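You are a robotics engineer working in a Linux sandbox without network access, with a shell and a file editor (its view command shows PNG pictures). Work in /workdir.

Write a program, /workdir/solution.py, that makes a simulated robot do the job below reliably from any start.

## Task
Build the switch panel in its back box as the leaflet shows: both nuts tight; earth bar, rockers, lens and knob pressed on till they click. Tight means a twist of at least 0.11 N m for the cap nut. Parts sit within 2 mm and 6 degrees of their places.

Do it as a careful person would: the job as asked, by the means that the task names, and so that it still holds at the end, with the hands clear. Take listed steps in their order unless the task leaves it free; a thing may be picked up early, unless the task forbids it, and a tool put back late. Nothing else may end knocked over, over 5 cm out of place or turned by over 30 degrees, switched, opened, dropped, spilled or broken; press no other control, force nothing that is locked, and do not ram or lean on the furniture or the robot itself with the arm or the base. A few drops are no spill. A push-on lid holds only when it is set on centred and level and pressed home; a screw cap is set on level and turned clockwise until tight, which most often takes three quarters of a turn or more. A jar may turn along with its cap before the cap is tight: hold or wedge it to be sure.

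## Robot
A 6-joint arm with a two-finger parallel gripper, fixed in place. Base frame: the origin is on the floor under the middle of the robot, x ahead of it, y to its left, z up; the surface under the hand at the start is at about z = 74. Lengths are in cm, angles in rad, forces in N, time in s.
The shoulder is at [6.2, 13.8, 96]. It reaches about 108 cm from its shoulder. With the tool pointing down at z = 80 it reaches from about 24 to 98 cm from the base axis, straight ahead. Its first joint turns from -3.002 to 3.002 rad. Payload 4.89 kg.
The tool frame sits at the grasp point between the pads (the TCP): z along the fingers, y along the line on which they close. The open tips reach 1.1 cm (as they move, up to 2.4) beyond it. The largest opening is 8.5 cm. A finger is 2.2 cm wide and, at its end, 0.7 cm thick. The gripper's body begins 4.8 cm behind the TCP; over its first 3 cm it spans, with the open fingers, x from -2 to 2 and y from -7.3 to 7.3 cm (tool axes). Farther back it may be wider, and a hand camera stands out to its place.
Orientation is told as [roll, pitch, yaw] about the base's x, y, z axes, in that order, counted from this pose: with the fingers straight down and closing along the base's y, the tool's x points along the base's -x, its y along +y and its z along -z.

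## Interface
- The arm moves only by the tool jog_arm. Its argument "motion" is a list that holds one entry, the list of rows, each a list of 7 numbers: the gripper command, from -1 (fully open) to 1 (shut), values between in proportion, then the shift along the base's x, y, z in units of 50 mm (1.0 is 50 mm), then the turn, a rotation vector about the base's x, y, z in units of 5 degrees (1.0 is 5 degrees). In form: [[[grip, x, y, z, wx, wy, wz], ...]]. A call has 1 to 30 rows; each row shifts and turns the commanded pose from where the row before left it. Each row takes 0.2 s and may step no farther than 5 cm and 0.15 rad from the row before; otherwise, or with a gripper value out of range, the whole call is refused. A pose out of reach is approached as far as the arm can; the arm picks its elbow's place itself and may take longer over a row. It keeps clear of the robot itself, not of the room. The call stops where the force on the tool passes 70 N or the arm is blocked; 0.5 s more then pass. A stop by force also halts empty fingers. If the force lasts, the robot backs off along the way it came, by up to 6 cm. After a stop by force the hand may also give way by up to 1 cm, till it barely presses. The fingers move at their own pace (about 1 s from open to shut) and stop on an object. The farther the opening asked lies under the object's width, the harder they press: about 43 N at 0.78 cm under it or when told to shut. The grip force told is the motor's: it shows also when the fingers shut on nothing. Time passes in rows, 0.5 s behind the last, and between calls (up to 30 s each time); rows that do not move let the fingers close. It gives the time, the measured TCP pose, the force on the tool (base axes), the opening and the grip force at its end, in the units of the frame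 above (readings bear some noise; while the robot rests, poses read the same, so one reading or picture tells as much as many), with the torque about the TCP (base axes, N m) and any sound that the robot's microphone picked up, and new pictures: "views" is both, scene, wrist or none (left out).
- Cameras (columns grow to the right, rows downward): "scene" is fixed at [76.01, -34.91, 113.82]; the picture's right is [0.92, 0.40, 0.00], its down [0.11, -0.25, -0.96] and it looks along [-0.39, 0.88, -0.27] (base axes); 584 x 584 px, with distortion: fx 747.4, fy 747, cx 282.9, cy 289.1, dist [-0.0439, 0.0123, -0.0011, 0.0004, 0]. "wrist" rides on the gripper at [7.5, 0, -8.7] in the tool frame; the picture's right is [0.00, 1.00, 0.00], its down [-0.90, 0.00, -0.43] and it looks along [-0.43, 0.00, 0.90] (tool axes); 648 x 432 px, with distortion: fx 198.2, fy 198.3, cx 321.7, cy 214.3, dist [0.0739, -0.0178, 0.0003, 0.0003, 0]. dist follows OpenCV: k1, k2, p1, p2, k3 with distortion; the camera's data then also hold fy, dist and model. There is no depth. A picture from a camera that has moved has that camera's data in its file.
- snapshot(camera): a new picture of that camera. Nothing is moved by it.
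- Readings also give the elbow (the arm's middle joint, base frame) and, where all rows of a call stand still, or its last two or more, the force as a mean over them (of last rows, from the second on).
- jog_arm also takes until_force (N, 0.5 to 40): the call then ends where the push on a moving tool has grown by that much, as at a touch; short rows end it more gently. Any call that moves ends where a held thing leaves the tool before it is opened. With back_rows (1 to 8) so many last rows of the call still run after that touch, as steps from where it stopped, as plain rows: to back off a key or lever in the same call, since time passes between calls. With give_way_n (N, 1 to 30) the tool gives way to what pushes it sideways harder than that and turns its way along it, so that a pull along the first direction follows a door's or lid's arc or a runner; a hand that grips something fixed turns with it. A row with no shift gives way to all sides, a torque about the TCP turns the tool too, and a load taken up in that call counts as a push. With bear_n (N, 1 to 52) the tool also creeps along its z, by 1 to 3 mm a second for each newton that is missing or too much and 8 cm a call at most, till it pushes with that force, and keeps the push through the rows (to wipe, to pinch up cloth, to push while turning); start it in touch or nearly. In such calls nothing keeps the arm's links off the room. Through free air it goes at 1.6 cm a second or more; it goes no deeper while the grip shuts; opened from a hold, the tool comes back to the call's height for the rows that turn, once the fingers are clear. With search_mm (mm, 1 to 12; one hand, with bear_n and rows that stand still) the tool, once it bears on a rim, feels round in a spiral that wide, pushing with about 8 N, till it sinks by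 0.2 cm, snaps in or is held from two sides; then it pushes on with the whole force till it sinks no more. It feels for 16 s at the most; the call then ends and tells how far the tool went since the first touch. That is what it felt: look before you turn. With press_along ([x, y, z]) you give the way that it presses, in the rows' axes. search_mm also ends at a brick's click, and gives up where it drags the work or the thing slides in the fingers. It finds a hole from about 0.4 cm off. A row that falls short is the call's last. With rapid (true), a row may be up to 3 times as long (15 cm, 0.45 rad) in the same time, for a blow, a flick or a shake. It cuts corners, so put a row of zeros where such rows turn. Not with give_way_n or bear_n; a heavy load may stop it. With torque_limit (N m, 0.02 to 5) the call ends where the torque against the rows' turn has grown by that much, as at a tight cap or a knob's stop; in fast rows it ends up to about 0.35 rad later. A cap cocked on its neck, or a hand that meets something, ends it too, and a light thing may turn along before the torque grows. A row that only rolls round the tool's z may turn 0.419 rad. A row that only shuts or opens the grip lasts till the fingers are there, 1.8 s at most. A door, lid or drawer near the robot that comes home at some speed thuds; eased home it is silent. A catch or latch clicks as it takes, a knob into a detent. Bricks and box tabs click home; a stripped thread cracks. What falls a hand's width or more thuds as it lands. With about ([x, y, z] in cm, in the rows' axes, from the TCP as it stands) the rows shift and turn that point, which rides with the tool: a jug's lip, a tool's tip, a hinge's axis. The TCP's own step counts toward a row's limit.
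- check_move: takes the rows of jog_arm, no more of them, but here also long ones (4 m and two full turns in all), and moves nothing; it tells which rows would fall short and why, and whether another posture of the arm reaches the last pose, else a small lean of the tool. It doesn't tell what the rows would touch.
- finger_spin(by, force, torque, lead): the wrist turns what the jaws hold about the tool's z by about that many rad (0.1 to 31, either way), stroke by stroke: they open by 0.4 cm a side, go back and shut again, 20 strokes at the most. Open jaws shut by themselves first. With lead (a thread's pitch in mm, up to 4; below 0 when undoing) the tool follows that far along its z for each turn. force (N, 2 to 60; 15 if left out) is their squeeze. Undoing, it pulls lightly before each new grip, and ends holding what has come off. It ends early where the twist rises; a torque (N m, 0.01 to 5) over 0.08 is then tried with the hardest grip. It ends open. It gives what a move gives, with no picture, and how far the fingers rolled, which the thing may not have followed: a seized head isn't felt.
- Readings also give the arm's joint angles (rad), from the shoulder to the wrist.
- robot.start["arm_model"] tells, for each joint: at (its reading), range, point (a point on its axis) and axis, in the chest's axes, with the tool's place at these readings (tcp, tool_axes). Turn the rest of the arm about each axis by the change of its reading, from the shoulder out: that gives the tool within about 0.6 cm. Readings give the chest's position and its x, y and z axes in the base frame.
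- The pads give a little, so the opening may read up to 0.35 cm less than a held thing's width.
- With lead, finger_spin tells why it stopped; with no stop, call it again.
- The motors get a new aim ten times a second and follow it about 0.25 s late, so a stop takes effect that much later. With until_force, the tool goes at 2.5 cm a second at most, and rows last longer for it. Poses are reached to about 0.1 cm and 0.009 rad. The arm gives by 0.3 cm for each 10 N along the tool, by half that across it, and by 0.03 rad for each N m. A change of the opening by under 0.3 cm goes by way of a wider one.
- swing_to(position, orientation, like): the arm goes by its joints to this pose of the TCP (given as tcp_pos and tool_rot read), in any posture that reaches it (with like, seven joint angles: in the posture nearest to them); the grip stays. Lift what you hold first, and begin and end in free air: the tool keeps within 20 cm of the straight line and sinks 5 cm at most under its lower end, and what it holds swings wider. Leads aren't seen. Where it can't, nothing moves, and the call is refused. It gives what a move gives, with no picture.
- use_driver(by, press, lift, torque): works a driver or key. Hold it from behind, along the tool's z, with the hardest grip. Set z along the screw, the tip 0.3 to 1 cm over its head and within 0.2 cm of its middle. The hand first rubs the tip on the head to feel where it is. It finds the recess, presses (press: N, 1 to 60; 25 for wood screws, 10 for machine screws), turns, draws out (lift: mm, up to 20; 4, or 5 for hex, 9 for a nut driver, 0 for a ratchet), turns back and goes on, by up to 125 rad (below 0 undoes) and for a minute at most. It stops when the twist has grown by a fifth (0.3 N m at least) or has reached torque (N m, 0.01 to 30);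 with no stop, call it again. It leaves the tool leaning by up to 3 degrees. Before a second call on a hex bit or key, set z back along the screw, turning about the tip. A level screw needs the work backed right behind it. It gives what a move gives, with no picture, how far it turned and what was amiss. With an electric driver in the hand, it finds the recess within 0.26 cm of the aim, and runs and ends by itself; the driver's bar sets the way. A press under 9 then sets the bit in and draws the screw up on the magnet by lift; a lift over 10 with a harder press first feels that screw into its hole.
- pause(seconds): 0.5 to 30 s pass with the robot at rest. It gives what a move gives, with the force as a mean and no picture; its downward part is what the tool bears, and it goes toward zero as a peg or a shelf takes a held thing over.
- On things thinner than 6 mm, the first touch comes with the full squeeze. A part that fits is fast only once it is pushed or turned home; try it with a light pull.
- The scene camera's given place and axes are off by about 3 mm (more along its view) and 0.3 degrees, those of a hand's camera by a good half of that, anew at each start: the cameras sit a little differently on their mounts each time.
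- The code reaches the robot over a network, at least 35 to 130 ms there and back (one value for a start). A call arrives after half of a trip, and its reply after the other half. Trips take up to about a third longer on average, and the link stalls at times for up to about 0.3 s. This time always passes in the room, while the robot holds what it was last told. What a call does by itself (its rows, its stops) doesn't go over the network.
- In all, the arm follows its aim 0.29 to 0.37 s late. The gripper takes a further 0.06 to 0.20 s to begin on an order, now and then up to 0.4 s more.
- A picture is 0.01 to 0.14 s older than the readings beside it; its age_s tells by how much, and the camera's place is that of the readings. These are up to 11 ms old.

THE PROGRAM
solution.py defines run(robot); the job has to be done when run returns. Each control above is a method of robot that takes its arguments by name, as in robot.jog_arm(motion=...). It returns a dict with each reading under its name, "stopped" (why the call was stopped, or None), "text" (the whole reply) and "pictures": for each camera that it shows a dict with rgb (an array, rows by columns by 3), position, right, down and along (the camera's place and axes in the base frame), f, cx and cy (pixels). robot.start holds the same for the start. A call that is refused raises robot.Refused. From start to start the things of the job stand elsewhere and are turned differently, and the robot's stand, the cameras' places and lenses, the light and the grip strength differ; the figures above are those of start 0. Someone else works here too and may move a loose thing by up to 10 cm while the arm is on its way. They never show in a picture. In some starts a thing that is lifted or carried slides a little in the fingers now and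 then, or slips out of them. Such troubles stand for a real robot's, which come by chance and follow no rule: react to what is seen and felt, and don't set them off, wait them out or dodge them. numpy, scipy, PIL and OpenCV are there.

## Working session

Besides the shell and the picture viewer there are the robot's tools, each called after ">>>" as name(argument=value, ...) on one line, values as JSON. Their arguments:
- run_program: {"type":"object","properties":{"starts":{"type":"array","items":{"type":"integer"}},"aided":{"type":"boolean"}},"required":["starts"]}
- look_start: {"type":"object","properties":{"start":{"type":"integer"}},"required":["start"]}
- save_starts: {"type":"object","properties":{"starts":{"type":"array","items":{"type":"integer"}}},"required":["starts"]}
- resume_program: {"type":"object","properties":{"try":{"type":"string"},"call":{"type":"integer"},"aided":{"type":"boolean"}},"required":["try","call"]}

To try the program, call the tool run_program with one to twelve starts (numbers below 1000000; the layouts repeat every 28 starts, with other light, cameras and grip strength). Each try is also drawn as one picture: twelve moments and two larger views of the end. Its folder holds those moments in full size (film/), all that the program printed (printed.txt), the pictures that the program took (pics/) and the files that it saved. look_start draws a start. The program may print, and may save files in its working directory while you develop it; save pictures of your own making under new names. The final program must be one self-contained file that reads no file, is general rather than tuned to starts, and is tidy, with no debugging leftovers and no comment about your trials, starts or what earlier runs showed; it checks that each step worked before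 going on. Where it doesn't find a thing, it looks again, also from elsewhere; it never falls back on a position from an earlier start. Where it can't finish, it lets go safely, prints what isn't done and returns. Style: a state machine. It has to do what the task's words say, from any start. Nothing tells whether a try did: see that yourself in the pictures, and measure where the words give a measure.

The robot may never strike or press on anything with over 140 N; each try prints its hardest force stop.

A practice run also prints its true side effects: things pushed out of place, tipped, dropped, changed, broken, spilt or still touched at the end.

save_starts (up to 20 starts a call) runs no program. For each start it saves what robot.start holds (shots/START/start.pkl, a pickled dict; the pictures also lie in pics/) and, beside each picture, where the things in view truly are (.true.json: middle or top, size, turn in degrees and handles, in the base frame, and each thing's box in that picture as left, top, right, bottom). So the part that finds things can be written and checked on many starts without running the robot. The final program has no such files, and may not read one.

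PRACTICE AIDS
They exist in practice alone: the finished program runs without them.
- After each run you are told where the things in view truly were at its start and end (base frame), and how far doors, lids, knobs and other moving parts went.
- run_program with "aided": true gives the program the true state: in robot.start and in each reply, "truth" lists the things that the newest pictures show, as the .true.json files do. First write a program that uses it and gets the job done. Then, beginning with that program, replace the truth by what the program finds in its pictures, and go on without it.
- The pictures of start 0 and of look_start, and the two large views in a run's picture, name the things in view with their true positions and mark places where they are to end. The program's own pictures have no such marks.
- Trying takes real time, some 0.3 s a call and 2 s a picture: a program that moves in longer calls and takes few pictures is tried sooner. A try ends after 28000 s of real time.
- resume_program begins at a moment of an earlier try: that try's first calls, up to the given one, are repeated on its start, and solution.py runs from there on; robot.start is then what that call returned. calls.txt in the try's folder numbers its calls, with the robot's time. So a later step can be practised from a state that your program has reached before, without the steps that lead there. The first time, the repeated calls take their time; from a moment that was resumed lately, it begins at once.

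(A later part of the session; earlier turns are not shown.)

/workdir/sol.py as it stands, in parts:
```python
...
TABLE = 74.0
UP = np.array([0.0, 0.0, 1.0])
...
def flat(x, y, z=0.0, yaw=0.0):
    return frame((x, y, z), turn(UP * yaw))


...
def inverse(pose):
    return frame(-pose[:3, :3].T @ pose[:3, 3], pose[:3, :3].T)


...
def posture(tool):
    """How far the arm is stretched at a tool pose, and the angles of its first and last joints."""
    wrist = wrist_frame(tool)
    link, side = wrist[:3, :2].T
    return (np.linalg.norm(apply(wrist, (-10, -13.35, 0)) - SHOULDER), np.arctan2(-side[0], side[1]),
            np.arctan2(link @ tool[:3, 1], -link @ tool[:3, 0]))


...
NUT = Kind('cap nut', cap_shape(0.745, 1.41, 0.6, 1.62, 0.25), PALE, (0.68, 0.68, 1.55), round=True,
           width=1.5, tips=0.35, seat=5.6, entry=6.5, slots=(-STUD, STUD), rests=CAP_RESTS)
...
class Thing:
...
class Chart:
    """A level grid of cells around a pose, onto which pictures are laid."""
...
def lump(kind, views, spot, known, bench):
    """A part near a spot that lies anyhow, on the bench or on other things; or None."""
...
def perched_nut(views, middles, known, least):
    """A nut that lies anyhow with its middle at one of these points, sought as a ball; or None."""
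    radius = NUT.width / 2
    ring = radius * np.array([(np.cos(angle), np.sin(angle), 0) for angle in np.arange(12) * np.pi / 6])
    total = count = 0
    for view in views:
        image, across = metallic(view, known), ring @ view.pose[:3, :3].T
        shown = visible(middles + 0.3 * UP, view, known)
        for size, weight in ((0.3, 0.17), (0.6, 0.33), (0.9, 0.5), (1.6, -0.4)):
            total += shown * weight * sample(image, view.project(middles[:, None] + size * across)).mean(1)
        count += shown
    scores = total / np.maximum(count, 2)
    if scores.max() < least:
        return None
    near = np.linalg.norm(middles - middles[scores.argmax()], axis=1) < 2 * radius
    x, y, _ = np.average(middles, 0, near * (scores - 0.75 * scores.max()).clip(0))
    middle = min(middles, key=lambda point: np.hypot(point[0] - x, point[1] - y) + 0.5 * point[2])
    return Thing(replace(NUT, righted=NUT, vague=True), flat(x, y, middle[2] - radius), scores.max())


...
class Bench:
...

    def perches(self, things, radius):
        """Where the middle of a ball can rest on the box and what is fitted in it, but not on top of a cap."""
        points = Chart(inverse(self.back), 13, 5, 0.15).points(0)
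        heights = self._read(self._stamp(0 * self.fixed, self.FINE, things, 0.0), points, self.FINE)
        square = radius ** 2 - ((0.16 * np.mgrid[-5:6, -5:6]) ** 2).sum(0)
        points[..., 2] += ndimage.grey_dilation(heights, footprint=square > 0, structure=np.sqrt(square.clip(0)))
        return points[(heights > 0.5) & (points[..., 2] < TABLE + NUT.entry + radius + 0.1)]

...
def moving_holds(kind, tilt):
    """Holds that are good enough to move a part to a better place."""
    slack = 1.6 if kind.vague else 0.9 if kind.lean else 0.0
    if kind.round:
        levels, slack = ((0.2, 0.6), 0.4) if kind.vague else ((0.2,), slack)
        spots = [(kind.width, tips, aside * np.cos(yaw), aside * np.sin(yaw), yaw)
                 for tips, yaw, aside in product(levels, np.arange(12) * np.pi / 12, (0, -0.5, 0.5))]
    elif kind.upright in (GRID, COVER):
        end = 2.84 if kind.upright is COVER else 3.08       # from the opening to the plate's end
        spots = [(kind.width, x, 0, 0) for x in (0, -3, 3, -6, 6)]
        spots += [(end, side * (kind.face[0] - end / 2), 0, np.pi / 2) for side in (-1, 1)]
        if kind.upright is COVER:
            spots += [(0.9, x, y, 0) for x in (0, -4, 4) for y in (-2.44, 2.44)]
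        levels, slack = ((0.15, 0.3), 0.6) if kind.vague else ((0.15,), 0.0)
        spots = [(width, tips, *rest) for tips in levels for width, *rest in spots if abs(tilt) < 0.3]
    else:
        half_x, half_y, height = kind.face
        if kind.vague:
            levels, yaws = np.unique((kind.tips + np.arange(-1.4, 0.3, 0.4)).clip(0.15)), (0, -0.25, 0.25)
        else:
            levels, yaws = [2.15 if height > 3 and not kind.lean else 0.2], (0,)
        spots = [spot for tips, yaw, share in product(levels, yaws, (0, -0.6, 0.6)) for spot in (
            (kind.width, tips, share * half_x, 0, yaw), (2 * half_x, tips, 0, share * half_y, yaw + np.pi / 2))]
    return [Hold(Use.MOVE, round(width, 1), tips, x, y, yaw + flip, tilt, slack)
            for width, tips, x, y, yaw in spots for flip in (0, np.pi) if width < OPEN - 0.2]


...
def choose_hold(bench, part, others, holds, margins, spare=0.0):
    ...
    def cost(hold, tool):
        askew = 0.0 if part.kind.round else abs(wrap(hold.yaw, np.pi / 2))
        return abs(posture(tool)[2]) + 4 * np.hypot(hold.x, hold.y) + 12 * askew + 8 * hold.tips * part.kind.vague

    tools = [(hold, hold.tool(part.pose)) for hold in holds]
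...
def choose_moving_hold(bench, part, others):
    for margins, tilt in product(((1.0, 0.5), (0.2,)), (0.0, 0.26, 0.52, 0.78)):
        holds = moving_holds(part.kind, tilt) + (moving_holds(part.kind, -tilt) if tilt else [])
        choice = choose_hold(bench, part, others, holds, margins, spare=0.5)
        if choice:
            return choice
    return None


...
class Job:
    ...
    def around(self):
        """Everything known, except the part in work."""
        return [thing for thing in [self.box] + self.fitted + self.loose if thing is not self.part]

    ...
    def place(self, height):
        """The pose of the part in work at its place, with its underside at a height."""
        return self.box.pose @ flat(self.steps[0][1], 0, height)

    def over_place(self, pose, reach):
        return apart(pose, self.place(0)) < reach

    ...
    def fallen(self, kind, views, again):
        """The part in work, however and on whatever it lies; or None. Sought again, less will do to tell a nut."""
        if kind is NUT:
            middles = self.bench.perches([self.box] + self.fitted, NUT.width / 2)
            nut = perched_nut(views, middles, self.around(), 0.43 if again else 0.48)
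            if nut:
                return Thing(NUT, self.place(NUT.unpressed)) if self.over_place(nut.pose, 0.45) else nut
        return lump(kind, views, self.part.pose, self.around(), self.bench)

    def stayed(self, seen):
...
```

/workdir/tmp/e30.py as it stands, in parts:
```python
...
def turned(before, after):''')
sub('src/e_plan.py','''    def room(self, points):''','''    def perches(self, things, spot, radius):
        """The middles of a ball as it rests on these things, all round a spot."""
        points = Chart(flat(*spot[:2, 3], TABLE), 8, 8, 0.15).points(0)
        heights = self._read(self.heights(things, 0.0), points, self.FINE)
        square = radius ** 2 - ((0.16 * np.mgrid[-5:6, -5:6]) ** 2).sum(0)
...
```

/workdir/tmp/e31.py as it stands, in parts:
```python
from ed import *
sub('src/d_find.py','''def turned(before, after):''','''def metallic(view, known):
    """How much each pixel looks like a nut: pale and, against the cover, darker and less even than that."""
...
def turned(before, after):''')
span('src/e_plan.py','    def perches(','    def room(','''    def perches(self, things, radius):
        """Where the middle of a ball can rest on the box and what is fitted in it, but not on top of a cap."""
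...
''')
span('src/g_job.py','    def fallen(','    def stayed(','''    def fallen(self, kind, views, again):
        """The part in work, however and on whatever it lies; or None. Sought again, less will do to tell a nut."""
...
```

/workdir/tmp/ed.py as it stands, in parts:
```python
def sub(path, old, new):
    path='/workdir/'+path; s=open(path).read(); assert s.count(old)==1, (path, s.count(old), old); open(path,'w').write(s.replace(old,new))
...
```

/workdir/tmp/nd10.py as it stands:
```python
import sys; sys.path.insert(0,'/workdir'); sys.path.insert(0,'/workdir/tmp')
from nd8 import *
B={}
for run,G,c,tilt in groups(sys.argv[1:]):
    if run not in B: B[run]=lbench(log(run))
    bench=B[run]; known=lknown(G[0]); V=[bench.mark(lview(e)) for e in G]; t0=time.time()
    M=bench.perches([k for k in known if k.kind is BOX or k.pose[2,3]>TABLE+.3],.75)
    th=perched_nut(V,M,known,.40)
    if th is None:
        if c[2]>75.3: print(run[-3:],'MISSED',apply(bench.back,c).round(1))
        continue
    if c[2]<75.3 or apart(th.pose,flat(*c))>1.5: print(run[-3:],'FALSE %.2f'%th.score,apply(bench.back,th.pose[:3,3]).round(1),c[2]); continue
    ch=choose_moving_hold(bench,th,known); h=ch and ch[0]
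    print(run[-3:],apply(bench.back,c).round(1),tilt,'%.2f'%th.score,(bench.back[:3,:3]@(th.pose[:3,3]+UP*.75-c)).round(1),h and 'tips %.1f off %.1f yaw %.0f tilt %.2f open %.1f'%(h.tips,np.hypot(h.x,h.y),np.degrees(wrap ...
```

```bash
cd /workdir/tmp; cat > e32.py <<'EOF'
from ed import *
sub('src/d_find.py','''    x, y, _ = np.average(middles, 0, near * (scores - 0.75 * scores.max()).clip(0))
    middle = min(middles, key=lambda point: np.hypot(point[0] - x, point[1] - y) + 0.5 * point[2])
    return Thing(replace(NUT, righted=NUT, vague=True), flat(x, y, middle[2] - radius), scores.max())
''','''    middle = np.average(middles, 0, near * (scores - 0.75 * scores.max()).clip(0))
    return Thing(replace(NUT, tips=radius, righted=NUT, vague=True), flat(*middle - radius * UP), scores.max())
''')
sub('src/d_find.py',"    if scores.max() < least:","    if scores.max(initial=0) < least:")
sub('src/e_plan.py','''    def perches(self, things, radius):
        """Where the middle of a ball can rest on the box and what is fitted in it, but not on top of a cap."""
        points = Chart(inverse(self.back), 13, 5, 0.15).points(0)
''','''    def perches(self, things, spot, radius):
        """Where near a spot the middle of a ball can rest on these things, no higher than on a stud."""
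        points = Chart(flat(*spot[:2, 3], TABLE), 6, 6, 0.15).points(0)
''')
sub('src/e_plan.py','''        levels, slack = ((0.2, 0.6), 0.4) if kind.vague else ((0.2,), slack)
        spots = [(kind.width, tips, aside * np.cos(yaw), aside * np.sin(yaw), yaw)
                 for tips, yaw, aside in product(levels, np.arange(12) * np.pi / 12, (0, -0.5, 0.5))]
''','''        levels, asides, slack = ((0.2, 0.55, 0.9), (0, 0.4, 0.7), 0.4) if kind.vague else ((0.2,), (0, 0.5), slack)
        spots = [(kind.width, tips, aside * np.cos(yaw), aside * np.sin(yaw), yaw)
                 for tips, yaw, aside in product(levels, np.arange(12) * np.pi / 12, np.union1d(asides, np.negative(asides)))]
''')
sub('src/e_plan.py','''        return abs(posture(tool)[2]) + 4 * np.hypot(hold.x, hold.y) + 12 * askew + 8 * hold.tips * part.kind.vague
''','''        high = 8 * hold.tips + 25 * max(0.0, hold.tips - part.kind.tips) if part.kind.vague else 0.0
        return abs(posture(tool)[2]) + 4 * np.hypot(hold.x, hold.y) + 12 * askew + high
''')
sub('src/e_plan.py','''    for margins, tilt in product(((1.0, 0.5), (0.2,)), (0.0, 0.26, 0.52, 0.78)):
''','''    cramped = part.kind.round and part.kind.vague       # a nut by its stud: a low hold is worth more than room
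    for margins, tilt in product([(0.15,)] if cramped else [(1.0, 0.5), (0.2,)], (0.0, 0.26, 0.52, 0.78)):
''')
sub('src/g_job.py','self.bench.perches([self.box] + self.fitted, NUT.width / 2)','self.bench.perches([self.box] + self.fitted, self.part.pose, NUT.width / 2)')
EOF
python3 e32.py; cd ..; cat src/[a-z]_*.py > sol.py; sed -i "s/>TABLE+.3\],.75)/>TABLE+.3],G[0]['part'][1],.75)/" tmp/nd10.py; time python3 tmp/nd10.py '029_*' | sed 's/ open 3.1//; s/  */ /g'
```

```text
200 [-8.4 -0.5 6.6] 68 0.53 [-0.3 -0.2 -0.1] tips 0.9 off 0.0 yaw -0 tilt 0.00
201 [-8.8 1. 6.3] 87 0.54 [-0. 0.1 0.1] tips 0.9 off 0.0 yaw -60 tilt 0.00
202 [-9.2 -1.5 6.4] 90 0.52 [-0.1 -0.4 -0.1] tips 0.6 off 0.0 yaw 75 tilt 0.00
202 [ 8.2 -0.2 6.6] 64 0.64 [ 0.1 0. -0.1] tips 0.6 off 0.4 yaw 15 tilt 0.00
202 [10.1 -2.4 6.4] 180 0.51 [-0.1 0.2 -0.1] tips 0.2 off 0.0 yaw -60 tilt 0.00
202 [ 9.6 -1.5 6.4] 90 0.50 [-0.2 -0.1 -0. ] tips 0.6 off 0.0 yaw 90 tilt 0.00
202 [11.5 3.7 2. ] 180 0.88 [ 0.1 -0.1 -0. ] tips 0.2 off 0.7 yaw 45 tilt 0.00
203 [-8.3 0.2 6.6] 63 0.53 [-0.3 -0.2 -0. ] tips 0.2 off 0.7 yaw -0 tilt 0.00
203 [ 9. -2. 6.4] 90 0.56 [ 0.1 0.2 -0. ] tips 0.6 off 0.0 yaw 75 tilt 0.00
203 [ 8.4 -0.2 6.3] 87 0.67 [ 0.2 -0.1 0.1] tips 0.6 off 0.0 yaw 15 tilt 0.00
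203 [ 8.2 -0.9 6.7] 25 0.53 [ 0.6 -0. -0.3] tips 0.6 off 0.4 yaw 60 tilt 0.00
204 [-9.4 -1.2 6.4] 0 0.56 [ 0.2 -0.2 -0. ] tips 0.6 off 0.7 yaw 90 tilt 0.00
204 [9.1 2.1 6.4] 90 0.56 [-0.1 -0.1 -0. ] tips 0.6 off 0.0 yaw 90 tilt 0.00
204 [ 9.4 -1.5 6.4] 0 0.54 [-0.1 0. -0. ] tips 0.6 off 0.0 yaw 75 tilt 0.00
204 [10. -1.2 6.4] 0 0.59 [ 0. -0.1 -0. ] tips 0.2 off 0.7 yaw -60 tilt 0.00
204 [ 9.6 -3.8 2. ] 0 0.62 [ 0. -0. -0.] tips 0.2 off 0.7 yaw 90 tilt 0.26
205 [-9.2 -0.9 6.4] 0 0.64 [ 0.1 -0.2 -0. ] tips 0.6 off 0.7 yaw 75 tilt 0.00
205 [9.5 2.1 6.4] 90 0.63 [ 0. -0.2 -0.1] tips 0.2 off 0.4 yaw 60 tilt 0.00
206 [-9.9 1.3 6.4] 89 0.52 [ 0.1 0.1 -0. ] tips 0.2 off 0.7 yaw -45 tilt 0.00
206 [-8.5 -0.7 6.6] 67 0.45 [-0.1 0.1 -0.2] tips 0.6 off 0.7 yaw -30 tilt 0.00
206 FALSE 0.46 [10.5 -0. 5.9] 74.7
206 FALSE 0.41 [ 8.8 -0. 6. ] 74.7
207 [-9.7 0. 6.9] 0 0.60 [ 0.1 -0.1 0.2] tips 0.2 off 0.0 yaw 90 tilt 0.00
207 [ 8.8 -1.3 6.4] 90 0.56 [ 0.1 -0.1 -0. ] tips 0.6 off 0.0 yaw 60 tilt 0.00
207 [ 9.6 -0. 6.9] 0 0.58 [-0.3 -0.1 0.2] tips 0.2 off 0.0 yaw 90 tilt 0.00
208 [-8.7 -0.7 6.4] 90 0.55 [-0.1 -0.4 -0. ] tips 0.9 off 0.0 yaw 45 tilt 0.00
208 [-8.8 -1.3 6.3] 87 0.55 [-0.1 -0.1 0.1] tips 0.6 off 0.7 yaw -90 tilt 0.00
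208 [-8.9 -1.2 6.3] 87 0.55 [-0.1 -0.1 0.1] tips 0.6 off 0.7 yaw -90 tilt 0.00
208 [-8.5 -1.1 6.3] 87 0.55 [-0.1 0. 0.1] tips 0.9 off 0.0 yaw 45 tilt 0.00
208 [-8.7 -1. 6.4] 90 0.57 [-0.1 -0.1 -0. ] tips 0.9 off 0.0 yaw 45 tilt 0.00
208 [-8.6 -1.5 6.4] 90 0.56 [-0.1 0. -0. ] tips 0.6 off 0.4 yaw -90 tilt 0.00
208 [-9.2 -1.3 6.3] 87 0.51 [ 0. -0.3 0.1] tips 0.6 off 0.4 yaw -90 tilt 0.00
208 [-8.6 1.4 6.3] 87 0.52 [-0.3 0. 0.1] tips 0.6 off 0.7 yaw -75 tilt 0.00
208 [-8.5 1.4 6.3] 87 0.53 [-0.3 -0.3 0.1] tips 0.9 off 0.0 yaw -45 tilt 0.00
208 [-8.5 1.4 6.3] 87 0.58 [-0.2 -0.5 0.2] tips 0.9 off 0.0 yaw -45 tilt 0.00
208 [-8.4 1.3 6.4] 89 0.51 [-0.3 -0. -0. ] tips 0.6 off 0.7 yaw -75 tilt 0.00
208 [-8.5 1.3 6.3] 87 0.54 [-0.2 -0.4 0.1] tips 0.9 off 0.0 yaw -45 tilt 0.00
208 [9.1 1.2 6.3] 87 0.48 [-0.1 0.1 0.1] tips 0.6 off 0.0 yaw -60 tilt 0.00
208 [8.8 1.2 6.4] 90 0.50 [ 0.1 -0.2 0. ] tips 0.6 off 0.4 yaw -75 tilt 0.00
208 [ 9.6 -1.1 6.3] 87 0.53 [-0.3 -0.2 0.1] tips 0.6 off 0.0 yaw 75 tilt 0.00
209 [-10.2 -2. 6.4] 0 0.66 [ 0.1 0.1 -0.1] tips 0.2 off 0.4 yaw 60 tilt 0.00Traceback (most recent call last):
  File "/workdir/tmp/nd10.py", line 8, in <module>
    th=perched_nut(V,M,known,.40)
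  File "/workdir/sol.py", line 983, in perched_nut
    total += shown * weight * sample(image, view.project(middles[:, None] + size * across)).mean(1)
                              ~~~~~~^^^^^^^^^^^^^^^^^^^^^^^^^^^^^^^^^^^^^^^^^^^^^^^^^^^^^^^
  File "/workdir/sol.py", line 473, in sample
    return cv2.remap(image, pixels.astype(np.float32), None, how)
           ~~~~~~~~~^^^^^^^^^^^^^^^^^^^^^^^^^^^^^^^^^^^^^^^^^^^^^
cv2.error: OpenCV(4.12.0) /io/opencv/modules/imgproc/src/imgwarp.cpp:1703: error: (-215:Assertion failed) !_map1.empty() in function 'remap'


real	0m37.462s
user	0m36.798s
sys	0m0.916s
```

```bash
cd /workdir/tmp; cat > e33.py <<'EOF'
from ed import *
sub('src/d_find.py',"    if scores.max(initial=0) < least:","    if scores.max() < least:")
sub('src/g_job.py','''        if kind is NUT:
            middles = self.bench.perches([self.box] + self.fitted, self.part.pose, NUT.width / 2)
            nut = perched_nut(views, middles, self.around(), 0.43 if again else 0.48)
            if nut:
                return Thing(NUT, self.place(NUT.unpressed)) if self.over_place(nut.pose, 0.45) else nut
        return lump(kind, views, self.part.pose, self.around(), self.bench)
''','''        middles = self.bench.perches([self.box] + self.fitted, self.part.pose, NUT.width / 2) if kind is NUT else ()
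        nut = perched_nut(views, middles, self.around(), 0.43 if again else 0.48) if len(middles) else None
        if nut and self.over_place(nut.pose, 0.55):
            return Thing(NUT, self.place(NUT.unpressed))
        return nut or lump(kind, views, self.part.pose, self.around(), self.bench)
''')
sub('src/e_plan.py','''        levels, asides, slack = ((0.2, 0.55, 0.9), (0, 0.4, 0.7), 0.4) if kind.vague else ((0.2,), (0, 0.5), slack)
        spots = [(kind.width, tips, aside * np.cos(yaw), aside * np.sin(yaw), yaw)
                 for tips, yaw, aside in product(levels, np.arange(12) * np.pi / 12, np.union1d(asides, np.negative(asides)))]
''','''        levels, asides = (0.2,), (0, -0.5, 0.5)
        if kind.vague:
            levels, asides, slack = (0.2, 0.55, 0.9), (0, -0.4, 0.4, -0.7, 0.7), 0.4
        spots = [(kind.width, tips, aside * np.cos(yaw), aside * np.sin(yaw), yaw)
                 for tips, yaw, aside in product(levels, np.arange(12) * np.pi / 12, asides)]
''')
EOF
python3 e33.py; cd ..; cat src/[a-z]_*.py > sol.py; awk '/^DROP/{p=1} p' runs/025_start221/printed.txt | cut -c1-150 | head -60
```

```text
DROP earth bar d 0.7
   LOST at [0.7 0.2 6.8] from [23.4  5.7  0. ]
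The earth bar slipped out of the fingers.
  [46] carry -> CHOOSE
[46] t117 earth bar @[0. 0.] fit 2.1
  [51] grasp -> SEARCH
   lump [3.9 0.9 4.2] at [ 0.6 -0.9  0.8] yaw 166 | true tilt 112 at [ 0.6 -0.9  1.8] d 1.1
  [62] search -> CHOOSE
[62] t148 earth bar @[ 0.6 -0.9] MOVE w7.8 tilt 0.00 8.5
   [72] stopped in row 4: the held thing left the tool F[0.0, -5.9, 10.3] w1.54 []
  [72] park -> PARK
   LOST at [21.9 -2.3  1.6] from [ 0.7 -1.   2.4]
The earth bar slipped out of the fingers.
  [75] park -> SEARCH
   lump None | true tilt 119 at [-0.1 -0.7  1.8] d 21.8
  [87] search -> SURVEY
box [49.89 61.16 74.  ] -44.97 mount [-0.13 -0.06 -0.07] [-0.1 -0.2  0. ] [('gri', 0.84), ('cov', 0.96), ('lam', 0.61), ('out', 0.71), ('swi', 0.78), 
  [105] survey -> CHOOSE
   examined 0 0.10 moved 0.4 | true tilt 119 at [-0.1 -0.7  1.8] d 53.0
  [118] examine -> SEARCH
   lump None | true tilt 119 at [-0.1 -0.7  1.8] d 53.0
  [131] search -> CHOOSE
   examined 0 0.10 moved 0.2 | true tilt 119 at [-0.1 -0.7  1.8] d 52.8
  [144] examine -> SEARCH
   lump None | true tilt 119 at [-0.1 -0.7  1.8] d 52.8
  [157] search -> CHOOSE
   examined 0 0.10 moved 0.2 | true tilt 119 at [-0.1 -0.7  1.8] d 52.7
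  [170] examine -> SEARCH
   lump None | true tilt 119 at [-0.1 -0.7  1.8] d 52.7
  [183] search -> CHOOSE
   examined 0 0.10 moved 0.1 | true tilt 119 at [-0.1 -0.7  1.8] d 52.8
  [196] examine -> SEARCH
   lump None | true tilt 119 at [-0.1 -0.7  1.8] d 52.8
  [209] search -> SURVEY
box [49.89 61.16 74.  ] -44.97 mount [-0.13 -0.06 -0.07] [-0.1 -0.2  0. ] [('gri', 0.84), ('cov', 0.98), ('lam', 0.59), ('out', 0.73), ('swi', 0.79), 
  [228] survey -> CHOOSE
   examined 0 0.09 moved 0.5 | true tilt 119 at [-0.1 -0.7  1.8] d 53.3
  [242] examine -> SEARCH
   lump None | true tilt 119 at [-0.1 -0.7  1.8] d 53.3
  [255] search -> CHOOSE
   examined 0 0.10 moved 0.1 | true tilt 119 at [-0.1 -0.7  1.8] d 52.7
  [267] examine -> SEARCH
   lump None | true tilt 119 at [-0.1 -0.7  1.8] d 52.7
  [280] search -> SURVEY
box [49.89 61.16 74.  ] -44.97 mount [-0.13 -0.06 -0.07] [-0.1 -0.2  0. ] [('gri', 0.86), ('cov', 0.97), ('lam', 0.6), ('out', 0.78), ('swi', 0.78), (
  [299] survey -> CHOOSE
   examined 0 0.11 moved 2.2 | true tilt 119 at [-0.1 -0.7  1.8] d 53.6
  [312] examine -> SEARCH
   lump None | true tilt 119 at [-0.1 -0.7  1.8] d 53.6
  [325] search -> CHOOSE
   examined 0 0.10 moved 0.3 | true tilt 119 at [-0.1 -0.7  1.8] d 52.6
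  [338] examine -> SEARCH
   lump None | true tilt 119 at [-0.1 -0.7  1.8] d 52.6
  [351] search -> CHOOSE
   examined 0 0.10 moved 0.2 | true tilt 119 at [-0.1 -0.7  1.8] d 52.8
  [364] examine -> SEARCH
  [365] give_up -> DONE
Not fitted: earth bar, grid, switch, switch, switch, outlet, dimmer, lamp, cover, cap nut, cap nut, rocker, rocker, rocker, knob, lens.
                                                                                                                                                      
calls 365 real 1586 cpu 445
```

```bash
cd /workdir && md5sum safe_026.py final.py solution.py sol.py && wc -l src/*.py && cat build.sh && ls
```

```text
7ac935b1e421dd37317697dcbeaf8c1b  safe_026.py
7ac935b1e421dd37317697dcbeaf8c1b  final.py
7ac935b1e421dd37317697dcbeaf8c1b  solution.py
f9119ad8bcad6848780e761e6e3da82d  sol.py
  186 src/a_head.py
  264 src/b_parts.py
  144 src/c_view.py
  407 src/d_find.py
  250 src/e_plan.py
   95 src/f_arm.py
  559 src/g_job.py
 1905 total
#!/bin/bash
cd /workdir; cat src/[a-z]_*.py > sol.py; cat sol.py hook.py > solution.py
python3 - <<'PY'
import re
s=open('sol.py').read()
s=s.replace("    def note(self, word):\n        pass\n\n","")
s=re.sub(r"^ *self\.note\(.*\n","",s,flags=re.M)
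open('final.py','w').write(s)
PY
ba.py
build.sh
dev.py
final.py
geo.py
hook.py
pics
runs
safe_026.py
shapes.py
shots
sol.py
solution.py
src
src_v12
src_v19
src_v20
src_v21
src_v22
src_v23_base
start0
tmp
tools_mont.py
x1.py
xlib.py
```

```bash
cd /workdir && cat src/g_job.py
```

```text
# ---------------------------------------------------------------- the job

class State(Enum):
    LOCATE = auto()
    SURVEY = auto()
    CHOOSE = auto()
    APPROACH = auto()
    SEARCH = auto()
    EXAMINE = auto()
    GRASP = auto()
    PARK = auto()
    CARRY = auto()
    INSERT = auto()
    TIGHTEN = auto()
    RELEASE = auto()
    WITHDRAW = auto()
    GIVE_UP = auto()
    DONE = auto()


GOOD_SCORE = 0.3        # of an upright part's top face
FAIR_SCORE = 0.17       # of a close-up
# How often a state may come round within one step of the leaflet.
PATIENCE = {State.SURVEY: 4, State.CHOOSE: 36, State.SEARCH: 10, State.GRASP: 16, State.PARK: 12, State.TIGHTEN: 4}


class Job:
    def __init__(self, robot):
        self.robot, self.arm = robot, Arm(robot)
        self.steps = [(kind, slot) for kind in LEAFLET for slot in kind.slots]
        self.box = self.bench = None
        self.loose, self.fitted = [], []
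        self.part = self.hold = self.opening = None
        self.shunned = []       # parts that the one in work is moved away from
        self.held = None        # the part's pose in the tool frame
        self.barred = []
        self.misses = 0         # looks and grasps that failed in a row
        self.calibrated = False
        self.tries = Counter()

    def run(self):
        state = State.LOCATE
        while state is not State.DONE:
            self.tries[state] += 1
            if self.tries[state] > PATIENCE.get(state, np.inf):
                state = State.GIVE_UP
            try:
                state = getattr(self, state.name.lower())()
            except self.robot.Refused as refusal:
                print(f'A move was refused: {refusal}')
                state = State.DONE if state is State.GIVE_UP else State.GIVE_UP
        left = ', '.join(kind.name for kind, _ in self.steps)
        print(f'Not fitted: {left}.' if left else 'The panel is built.')

    # ------------------------------------------------------------ helpers

    def around(self):
        """Everything known, except the part in work."""
        return [thing for thing in [self.box] + self.fitted + self.loose if thing is not self.part]

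    def over_box(self, x, y, z, yaw=0.0, tilt=0.0):
        """A tool pose in the box's frame; with no yaw the camera is on the robot's side."""
        return tool_pose(apply(self.box.pose, (x, y, z)), heading(self.box.pose) + np.pi / 2 + yaw, tilt)

    def place(self, height):
        """The pose of the part in work at its place, with its underside at a height."""
        return self.box.pose @ flat(self.steps[0][1], 0, height)

    def over_place(self, pose, reach):
        return apart(pose, self.place(0)) < reach

    def travel(self, goal, opening=None):
        """Goes to a pose over everything on the way, with the fingers no wider than need be."""
        arm = self.arm
        opening = arm.opening if opening is None else opening
        arm.opening = min(arm.opening, opening)
        if self.held is None:
            points, gap = hand_points(round(arm.opening, 1)), 2.0
        else:
            part = apply(self.held, skin(self.part.kind.shape.bounds(), 0.6))
            points, gap = np.vstack([hand_points(self.hold.width), part]), 1.0
        hub = apply(self.box.pose, (0, -12, 12))
        floor = max([0.0] + [thing.top for thing in self.loose if thing is not self.part or self.held is None])
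        path = self.bench.route(arm.aim, goal, points, self.around(), gap, floor, hub)
        arrived = path is not None and arm.follow(path, rest=1) and arm.move(goal, 0.5, until_force=8)
        if arrived and opening > arm.opening:
            arm.grip(opening)
        return arrived

    def look(self):
        return self.bench.mark(self.arm.look())

    def look_from(self, x, y, z, yaw=0.0, tilt=0.0):
        """A picture from a pose over the bench, or from as near to it as there is room and reach."""
        heights, hand = self.bench.heights(self.around(), 1.0), hand_points(SHUT, OPEN / 2, OPEN)
        for share in np.linspace(1, 0, 25):
            pose = self.over_box(x * share, y * share - 12 * (1 - share), z, yaw, tilt)
            lift = max(0.0, self.bench.overlap(heights, with_wrist(pose, hand)) + 1.0)
            if lift < 6 and reachable(raised(pose, lift), 1.5):
                self.travel(raised(pose, lift), OPEN)
                break
        return self.look()

    def look_around(self, height, back, offset=0.0):
        """Pictures of the part in work from four sides."""
        spot = inverse(self.box.pose) @ self.part.pose
        x, y = spot[:2, 3]
        yaws = sorted(heading(spot) + offset + np.arange(4) * np.pi / 2,
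                      key=lambda yaw: posture(self.over_box(x, y, height, yaw))[2])
        return [self.look_from(x + back * np.sin(yaw), y - back * np.cos(yaw), height, yaw) for yaw in yaws]

    def holding(self):
        return self.arm.width > 0.4

    def as_gripped(self):
        return -0.4 < self.arm.width - self.hold.width < 0.25

    def shut(self):
        """Shuts the fingers; tells whether they have met the part."""
        if self.hold.slack:
            self.arm.grip(self.hold.least)
            if self.arm.width < self.hold.least + 0.2:
                return False
        self.arm.grip(SHUT)
        if self.hold.slack:
            self.hold.width = round(self.arm.width, 1)
        return self.holding() and self.as_gripped()

    def sight(self, view, reach):
        """The part in work as a picture shows it, where it was or, if upright, within reach of there; else None."""
        kind, pose, others = self.part.kind, self.part.pose, self.around()
        if self.part.astray:
            return self.part
        if kind.lean:
            closeup = Closeup(kind, pose, [view], others)
            seen = closeup.fit(kind, pose) if closeup.views else self.part
            return seen if seen.score > FAIR_SCORE / 2 else None
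        found = [refit(kind, start, [view], others) for start in [pose] + match_outline(kind, pose, [view], others)]
        if max(thing.score for thing in found) < 0.55:
            found += find(kind, [view], self.bench.chart(pose, reach, reach, 0.15), others, 3)
        there, support = fit_edges(kind.shape, pose, [view], kind.freedom, others=others)
        found.append(Thing(kind, there, min(support, 0.7) - 0.28))      # its edges alone, where the colours fail
        best = max(found, key=lambda thing: thing.score - 0.01 * apart(thing.pose, pose))
        return best if best.score > GOOD_SCORE else None

    def strays(self, kind, views, chart):
        """Parts of a kind on the free bench, however they lie, best first."""
        known = self.around()
        found = [Closeup(kind, spot, best_views(views, Thing(kind, spot)), known, 2.5).recognise()
                 for spot, _ in top_guesses(kind, views, chart, known, 4)]
        found = [thing for thing in found if thing and thing.score > FAIR_SCORE * 0.7]
        return sorted(found, key=lambda thing: -thing.score)

    def fallen(self, kind, views, again):
        """The part in work, however and on whatever it lies; or None. Sought again, less will do to tell a nut."""
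        middles = self.bench.perches([self.box] + self.fitted, self.part.pose, NUT.width / 2) if kind is NUT else ()
        nut = perched_nut(views, middles, self.around(), 0.43 if again else 0.48) if len(middles) else None
        if nut and self.over_place(nut.pose, 0.55):
            return Thing(NUT, self.place(NUT.unpressed))
        return nut or lump(kind, views, self.part.pose, self.around(), self.bench)

    def stayed(self, seen):
        """Takes over the part's pose as seen; tells whether that is where it was thought to be."""
        before, yaw = self.part.pose, turned(self.part, seen)
        self.part.pose = frame(seen.pose[:3, 3], turn(UP * yaw) @ before[:3, :3])
        if apart(before, seen.pose) > 1.5 and seen.kind.rests:
            self.part.sure = False
        return apart(before, seen.pose) < 0.45 and abs(yaw) < 0.1

    # ------------------------------------------------------------ states

    def locate(self):
        """Finds the box with the fixed camera, or by turning the hand camera round the base."""
        arm = self.arm
        scene = View(self.robot.snapshot(camera='scene')['pictures']['scene'])
        guesses = [facing_robot(pose) for pose, _ in box_guesses(scene, flat(55, 0, TABLE), 55, 100)[:1]]
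        for guess in guesses + [flat(70 * np.cos(a), 70 * np.sin(a), TABLE, a - np.pi / 2) for a in (0, 0.7, -0.7)]:
            self.box = Thing(BOX, guess)
            lookout = next((pose for pose in (self.over_box(0, -back, 30) for back in range(8, 60, 2))
                            if reachable(pose, 2)), arm.pose)
            arm.move(lookout, 3.5)
            view = arm.look()
            for pose, _ in box_guesses(view, guess, 36, 30):
                pose, support = fit_edges(BOX.shape, facing_robot(pose), [view], reaches=(0.8, 0.5, 0.3, 0.2, 0.1))
                if support > 0.55:
                    self.box.pose = pose
                    self.bench = Bench(pose, [view], [self.box], self.barred)
                    self.overview, arm.tint = view, view.tint
                    return State.SURVEY
        print('The back box was not found.')
        return State.GIVE_UP

    def survey(self):
        """Looks over the whole bench and lists the loose parts. The first time, it also measures the box."""
        shift = 5 * (self.tries[State.SURVEY] - 1)
        self.part = None
        views = [self.look_from(x, y, 22, tilt=tilt) for x, y, tilt in (
            (-26, -20, 0), (shift, -20, 0), (26 + shift, -20, 0), (26, 4, 0.25), (-shift, 4, 0.25), (-26, 4, 0.25))]
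        if not self.calibrated:
            close = [self.look_from(x, y, 9.5, yaw, tilt) for x, y, yaw, tilt in (
                (-3, 0, np.pi / 2, 0), (0, 3, 0, 0), (0, 0, 0, 0.5), (3, 0, -np.pi / 2, 0))]
            reaches = (0.8, 0.8, 0.6, 0.6, 0.45, 0.4, 0.3, 0.2, 0.12) + (0.06,) * 4
            self.box.pose, support = fit_edges(BOX.shape, self.box.pose, views + close + [self.overview],
                                               reaches=reaches, calibrate=True)
            if support < 0.6:
                return State.SURVEY
            self.arm.mount, self.calibrated = inverse(views[0].given) @ views[0].pose, True
        bench = Bench(self.box.pose, views, [self.box], self.barred)
        views = [bench.mark(view) for view in views]
        chart = bench.chart(self.box.pose @ flat(np.mean(bench.ends), bench.front + 24), np.ptp(bench.ends) / 2, 28)
        earlier, self.loose = self.loose, []
        for group, kind in product([views] + [[view] for view in views], PLAINEST_FIRST):
            if self.missing(kind):
                found = find(kind, group, chart, self.around(), self.missing(kind) + 3)
                self.loose += [thing for thing in found[:self.missing(kind)] if thing.score > GOOD_SCORE]
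        for thing in self.loose if earlier else ():
            thing.sure = not thing.kind.rests or any(
                old.sure and old.kind is thing.kind and apart(old.pose, thing.pose) < 0.6 for old in earlier)
        for kind in PLAINEST_FIRST:
            for _ in range(self.missing(kind) if kind.rests else 0):
                self.loose += [replace(thing, sure=False) for thing in self.strays(kind, views, chart)[:1]]
        self.bench = Bench(self.box.pose, views, self.around(), self.barred)
        return State.CHOOSE

    def missing(self, kind):
        return sum(wanted is kind for wanted, _ in self.steps) - sum(thing.kind.upright is kind for thing in self.loose)

    def choose(self):
        """Picks the part for the next step and a hold on it."""
        if not self.steps:
            return State.WITHDRAW
        kind = self.steps[0][0]
        parts = sorted((thing for thing in self.loose if thing.kind.upright is kind),
                       key=lambda thing: (thing is not self.part, -thing.score))
        parts = [thing for thing in parts if thing.astray] or parts
        if not parts:
            return State.SURVEY
        self.part = next((thing for thing in parts if not thing.sure), None)
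        if self.part:
            return State.EXAMINE
        for self.part, self.shunned, choice in self.options(parts):
            if choice:
                self.hold, self.opening = choice
                return State.APPROACH if self.part.sure else State.EXAMINE
        print(f'There is no room to take the {kind.name}.')
        self.barred.clear()
        return State.SURVEY

    def options(self, parts):
        """Holds to fit one of the parts, else to move one, else to move a neighbour that is in its way."""
        def without(*things):
            return [thing for thing in [self.box] + self.fitted + self.loose if thing not in things]

        for part in parts:
            margins = (0.2, 0.0) if part.astray else (1.0, 0.5, 0.2)
            yield part, [], choose_hold(self.bench, part, without(part), useful_holds(part.kind), margins)
        for part in parts:
            yield part, [], choose_moving_hold(self.bench, part, without(part))
        for part in parts:
            near = sorted((thing for thing in self.loose if thing is not part),
                          key=lambda thing: apart(thing.pose, part.pose))
            for count, other in enumerate(near[:4], 1):
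                if choose_moving_hold(self.bench, part, without(part, *near[:count])):
                    yield other, [part], choose_moving_hold(self.bench, other, without(other))

    def approach(self):
        """Goes over the part and looks whether it is still there."""
        hover = raised(self.hold.tool(self.part.pose), hover_height(self.part.kind, self.hold))
        if not self.travel(hover, self.opening):
            self.barred.append(hover)
            self.arm.rise(2)
            return State.CHOOSE
        view = self.look()
        seen = self.sight(view, 12)
        if seen is None:
            self.misses += 1
            return State.GRASP if self.misses % 3 == 2 else State.SEARCH
        if not self.stayed(seen):
            return State.CHOOSE
        return State.SURVEY if not self.tries[State.SURVEY] and self.crowded(view) > 0.2 else State.GRASP

    def crowded(self, view):
        """The share of the bench under the fingers that something unknown covers."""
        pads = [block(1.1, 0.7, 0, 0, y=side * (self.opening / 2 + 0.7)) for side in (-1, 1)]
        points = apply(self.hold.tool(self.part.pose), skin(pads, 0.2) + UP * tip_length(self.opening))
        points[:, 2] = TABLE
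        pixels = view.project(points)[None]
        unknown = (1 - view.colour('bench')) * (1 - view.covered_by(self.around() + [self.part], 0.3))
        return np.mean(sample(unknown, pixels)[0] * view.shows(points) * (self.bench.room(points) > 1))

    def search(self):
        """Looks from higher up for a part that is not where it was: on other things, or on the bench.

        Every second time it looks from other sides, and takes the part as a lump even where it seems to rest plainly.
        """
        part, again = self.part, self.tries[State.SEARCH] % 2 == 0
        kind, views = part.kind.upright, self.look_around(14, 4, np.pi / 4 * again)
        found = self.fallen(kind, views, again) if part.handled else None
        self.note('lump %s' % (found and '%.2f %s at %s yaw %.0f' % (found.score, np.round(found.kind.face, 1), apply(self.bench.back, found.pose[:3, 3]).round(1), np.degrees(heading(found.pose) - heading(self.box.pose)))))
        if not (found and (again or not kind.rests or found.pose[2, 3] > TABLE + 0.5)):
            part.kind = kind
            seen = self.strays(kind, views, self.bench.chart(part.pose, 22, 22, 0.15)) if kind.rests else (
                self.sight(view, 22) for view in views)
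            found = next(filter(None, seen), found)
        if found is None:
            part.sure = False
            return State.SEARCH if part.handled and not again else State.SURVEY
        part.kind, part.pose, part.sure = found.kind, found.pose, found.astray or not kind.rests
        return State.CHOOSE

    def examine(self):
        """Looks closely how a part lies."""
        part = self.part
        views = self.look_around(part.kind.height + 3.5, 2)
        seen = Closeup(part.kind, part.pose, views, self.around(), 2.0).recognise(part)
        self.note('examined %s' % (seen and '%.0f %.2f moved %.1f' % (np.degrees(seen.kind.lean), seen.score, apart(seen.pose, part.pose))))
        if seen is None or seen.score < FAIR_SCORE * (0.8 if self.tries[State.SEARCH] > 2 else 1):
            return State.SEARCH
        part.kind, part.pose, part.score, part.sure = seen.kind, seen.pose, seen.score, True
        return State.CHOOSE

    def grasp(self):
        """Goes down around the part, looks once more and shuts the fingers."""
        arm, tool = self.arm, self.hold.tool(self.part.pose)
        height = hover_height(self.part.kind, self.hold)
        arm.settle(raised(tool, height))
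        touched, self.part.handled = arm.feel(tool, 4, 0.25), True
        if touched and self.hold.slack and arm.pose[2, 3] < tool[2, 3] + self.hold.slack / 2:
            touched = not arm.rise(0.2)
        if not touched:
            arm.follow([], rest=2)
            seen = self.sight(self.look(), 3)
            if self.stayed(seen) if seen else self.misses or self.part.kind.lean:
                if self.shut():
                    self.held = centred(inverse(arm.pose) @ self.part.pose, self.part.kind, self.hold)
                    self.misses = 0
                    self.note('gripped')
                    if self.hold.use is Use.RIGHT:
                        self.part.kind, self.held = righted(self.held, self.part.kind, self.hold)
                    self.part.sure = not (self.hold.slack or self.hold.use is Use.RIGHT)
                    if self.part.kind is NUT and self.over_place(self.part.pose, 0.1):
                        return State.TIGHTEN        # the thread holds it already: it would lift the box
                    return State.CARRY if self.hold.use is Use.FIT else State.PARK
                arm.grip(self.opening)
        arm.move(raised(tool, height), 1.0)
        self.misses += 1
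        self.part.sure = not self.part.kind.rests
        if self.misses % 3 == 0 or self.part.astray:
            self.barred.append(tool)
        if self.part.astray:
            return State.SEARCH
        return State.SURVEY if touched and self.misses == 2 else State.CHOOSE

    def park(self):
        """Sets the held part down where it can be taken up well."""
        arm = self.arm
        self.part.pose = arm.pose @ self.held
        place = parking_place(self.bench, self.part, arm.pose, self.hold.width, self.around(), self.shunned)
        if place is None:
            return State.GIVE_UP
        tool = place @ inverse(self.held)
        arrived = self.travel(raised(tool, 1.6))
        if not self.holding():
            return self.lost()
        if not arrived:
            self.barred.append(tool)
            return State.PARK
        arm.feel(raised(tool, -0.6 - self.hold.slack), 3, 0.12)
        self.part.pose = place
        sure = self.part.sure and self.as_gripped()
        self.let_go(1.2)
        arm.rise(hover_height(self.part.kind, self.hold))
        if self.part.kind.vague:
            self.part.kind = self.part.kind.upright
        self.part.sure = sure or not self.part.kind.rests
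        return State.CHOOSE

    def let_go(self, play):
        self.arm.ease()
        self.arm.grip(max(self.hold.width, self.arm.width) + play)
        self.held = None

    def lost(self):
        """Deals with a part that has left the fingers. Right over its place it has most likely dropped into it."""
        arm, part, kind = self.arm, self.part, self.part.kind.upright
        print(f'The {kind.name} slipped out of the fingers.')
        dropped_in = self.held is not None and kind is self.steps[0][0] and self.over_place(arm.pose @ self.held, 1.5)
        part.kind, self.held = kind, None
        arm.grip(self.opening)
        if dropped_in and kind is not NUT:      # a nut is as likely to lie beside its stud
            part.pose, part.sure = self.place(kind.unpressed), True
            return State.CHOOSE
        part.pose = flat(*arm.pose[:2, 3], TABLE)
        return State.SEARCH

    def fitting_tool(self, height):
        """The tool pose that brings the held part over its place."""
        tools = [self.place(height) @ flat(0, 0, 0, yaw - self.hold.yaw) @ inverse(self.held) for yaw in (0, np.pi)]
        return min(tools, key=lambda tool: abs(posture(tool)[2]))

    def carry(self):
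        """Brings the part over its place and looks whether it has slid in the fingers."""
        arm, kind = self.arm, self.part.kind
        arrived = self.travel(self.fitting_tool(max(kind.entry, 4.2) + 1.0))
        if not self.holding():
            return self.lost()
        if arrived and self.as_gripped() and (self.tries[State.CARRY] > 3 or not self.slid(arm.look())):
            return State.INSERT
        self.part.sure = not kind.rests
        return State.PARK

    def slid(self, view):
        """Whether the part lies plainly otherwise in the fingers than it did."""
        grip = view.tool @ self.held @ flat(0, 0, 0, self.hold.yaw)
        fits = [fit_edges(self.part.kind.shape, grip @ flat(x, 0), [view], (0,), (0.2, 0.12, 0.06, 0.06))
                for x in (0, -0.35, 0.35, -0.7, 0.7)]
        pose, support = max(fits, key=lambda fit: fit[1] - 0.25 * (apart(fit[0], grip) > 0.3))
        self.note('held %.2f %.2f' % ((inverse(grip) @ pose)[0, 3], support))
        return apart(pose, grip) > 0.3 or support < 0.3

    def height_left(self):
        return (self.arm.pose @ self.held)[2, 3] - self.place(self.part.kind.seat)[2, 3]

    def home(self):
        """Whether the held part has clicked in, or else gone as deep as it goes; a nut, onto its thread."""
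        if self.part.kind.clicks:
            return self.arm.clicks > 0
        return self.height_left() < (0.6 if self.part.kind is NUT else 0.15)

    def sagged(self):
        """Whether a part that seems to stop short is in fact home, having slid down in the fingers."""
        shape, pose, short = self.part.kind.shape, self.arm.pose @ self.held, self.height_left()
        views = [self.arm.look()]
        held, home = (fit_edges(shape, raised(pose, -drop), views, (0, 1), (0.1, 0.06, 0.06), self.around())[1]
                      for drop in (0, short))
        self.note('sagged %.2f %.2f' % (held, home))
        return short < 0.8 and home > max(held, 0.45)

    def insert(self):
        """Lowers the part into its place and presses it home."""
        arm, kind = self.arm, self.part.kind
        arm.settle(self.fitting_tool(max(kind.entry, 4.2) + 1.0))
        self.note('over')
        arm.clicks = 0
        if not arm.feel(self.fitting_tool(kind.entry + 0.3), 3, 0.3):
            arm.feel(self.fitting_tool(kind.seat - 0.4), 3, 0.12)
        self.note('touch')
        if not (self.holding() or arm.clicks):
            return self.lost()
        if kind is not NUT:
            arm.press(10 if kind.clicks else 6)
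            self.note('pressed')
        if not self.home():
            arm.press(12, search_mm=3)
            self.note('searched')
        if kind.clicks and not self.home() and self.height_left() < 0.5:
            arm.press(18)
        if kind.clicks and self.home():
            return State.RELEASE
        if not self.holding():
            return self.lost()
        if not kind.clicks and self.as_gripped() and self.over_place(arm.pose @ self.held, 0.55):
            if kind is NUT and self.height_left() < 0.72:
                return State.TIGHTEN
            if kind is not NUT and (self.home() or self.sagged()):
                return State.RELEASE
        arm.move(self.fitting_tool(max(kind.entry, 4.2) + 1.0), 0.5)
        self.part.sure = not kind.rests
        return State.PARK

    def note(self, word):
        pass

    def tighten(self):
        """Runs the nut down with the finger tips just over the modules, then feels how high it stands."""
        arm = self.arm
        arm.ease()
        for _ in range(9):
            twist = arm.spin(13, 0.15, 0.8)
            self.note('spun %.2f %s' % (twist, re.findall('fingers rolled: (\\S+)', arm.reply['text'])))
            if twist >= 0.13 or not self.holding():
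                break
            if arm.width < NUT.width + 0.4:
                arm.grip(NUT.width + 0.8)
            arm.settle(self.over_stud(NUT.seat + 0.85, NUT.width))
        arm.grip(NUT.width + 1.0)
        arm.move(self.over_stud(NUT.seat + NUT.height + 1.2, SHUT), 1.0)
        arm.grip(SHUT)
        home = self.over_stud(NUT.seat + NUT.height, SHUT)
        touched = arm.feel(raised(home, -0.4), 3, 0.12)
        over = arm.pose[2, 3] - home[2, 3]
        self.note('probe %.2f' % over)
        arm.rise(1.0)
        if touched and twist >= 0.13 and abs(over) < 0.15:
            return State.RELEASE
        arm.grip(NUT.width + 1.0)
        if not touched or over < -0.2:
            return self.lost()
        arm.feel(self.over_stud(NUT.seat + 0.85, NUT.width), 4, 0.25)
        return State.TIGHTEN

    def over_stud(self, tips, width):
        """The upright tool pose, turned as the hand is now, with the finger tips at a height over the stud."""
        return tool_pose(self.place(tips + tip_length(width))[:3, 3], heading(self.arm.aim))

    def release(self):
        """Lets go. Unless the part has clicked home or been felt tight, looks whether it sits in its place."""
        arm, kind = self.arm, self.part.kind
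        self.let_go(0.6 if kind is BAR else 1.0)
        arm.rise(5.5 if kind is BAR else 3.0)
        self.part.pose = self.place(kind.seat)
        fast = kind is NUT or kind.clicks
        if not (fast or self.seated(arm.look()) or self.seated(self.look_from(self.steps[0][1], 3, 13))):
            return self.lost()
        self.loose.remove(self.part)
        self.fitted.append(self.part)
        self.steps.pop(0)
        self.tries.clear()
        self.barred.clear()
        return State.CHOOSE

    def seated(self, view):
        pose, support = fit_edges(self.part.kind.shape, self.part.pose, [view], (0, 1), (0.15, 0.1, 0.06, 0.06),
                                  self.around())
        self.note('seat %s %.2f' % ((inverse(self.part.pose) @ pose)[:2, 3].round(2), support))
        return support > 0.35 and apart(pose, self.part.pose) < 0.3

    def withdraw(self):
        self.part = None
        self.travel(self.over_box(0, -8, 18), OPEN)
        return State.DONE

    def give_up(self):
        """Sets down what is held and lifts the hand clear."""
        arm = self.arm
        if self.held is not None:
            arm.feel(raised(arm.aim, TABLE - arm.aim[2, 3]), 3, 0.25)
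            self.let_go(1.0)
        arm.rise(6.0)
        return State.DONE


def centred(held, kind, hold):
    """The pose in the tool frame that a part takes as the fingers shut on it."""
    if not kind.round:
        across = held[:3, :3] @ (-np.sin(hold.yaw), np.cos(hold.yaw), 0)
        held = frame(held[:3, 3], turn(np.cross(across, (0, 1, 0))) @ held[:3, :3])
    return frame((0, -apply(held, (hold.x, hold.y, 0))[1], 0)) @ held


def righted(held, kind, hold):
    """The kind that a lying part becomes as a hold turns it, and that one's pose in the tool frame."""
    side = flat(0, 0, 0, hold.yaw + np.pi * (hold.tilt > 0))
    return kind.righted, held @ side @ kind.shape.pose @ inverse(kind.righted.shape.pose)


def run(robot):
    Job(robot).run()
```

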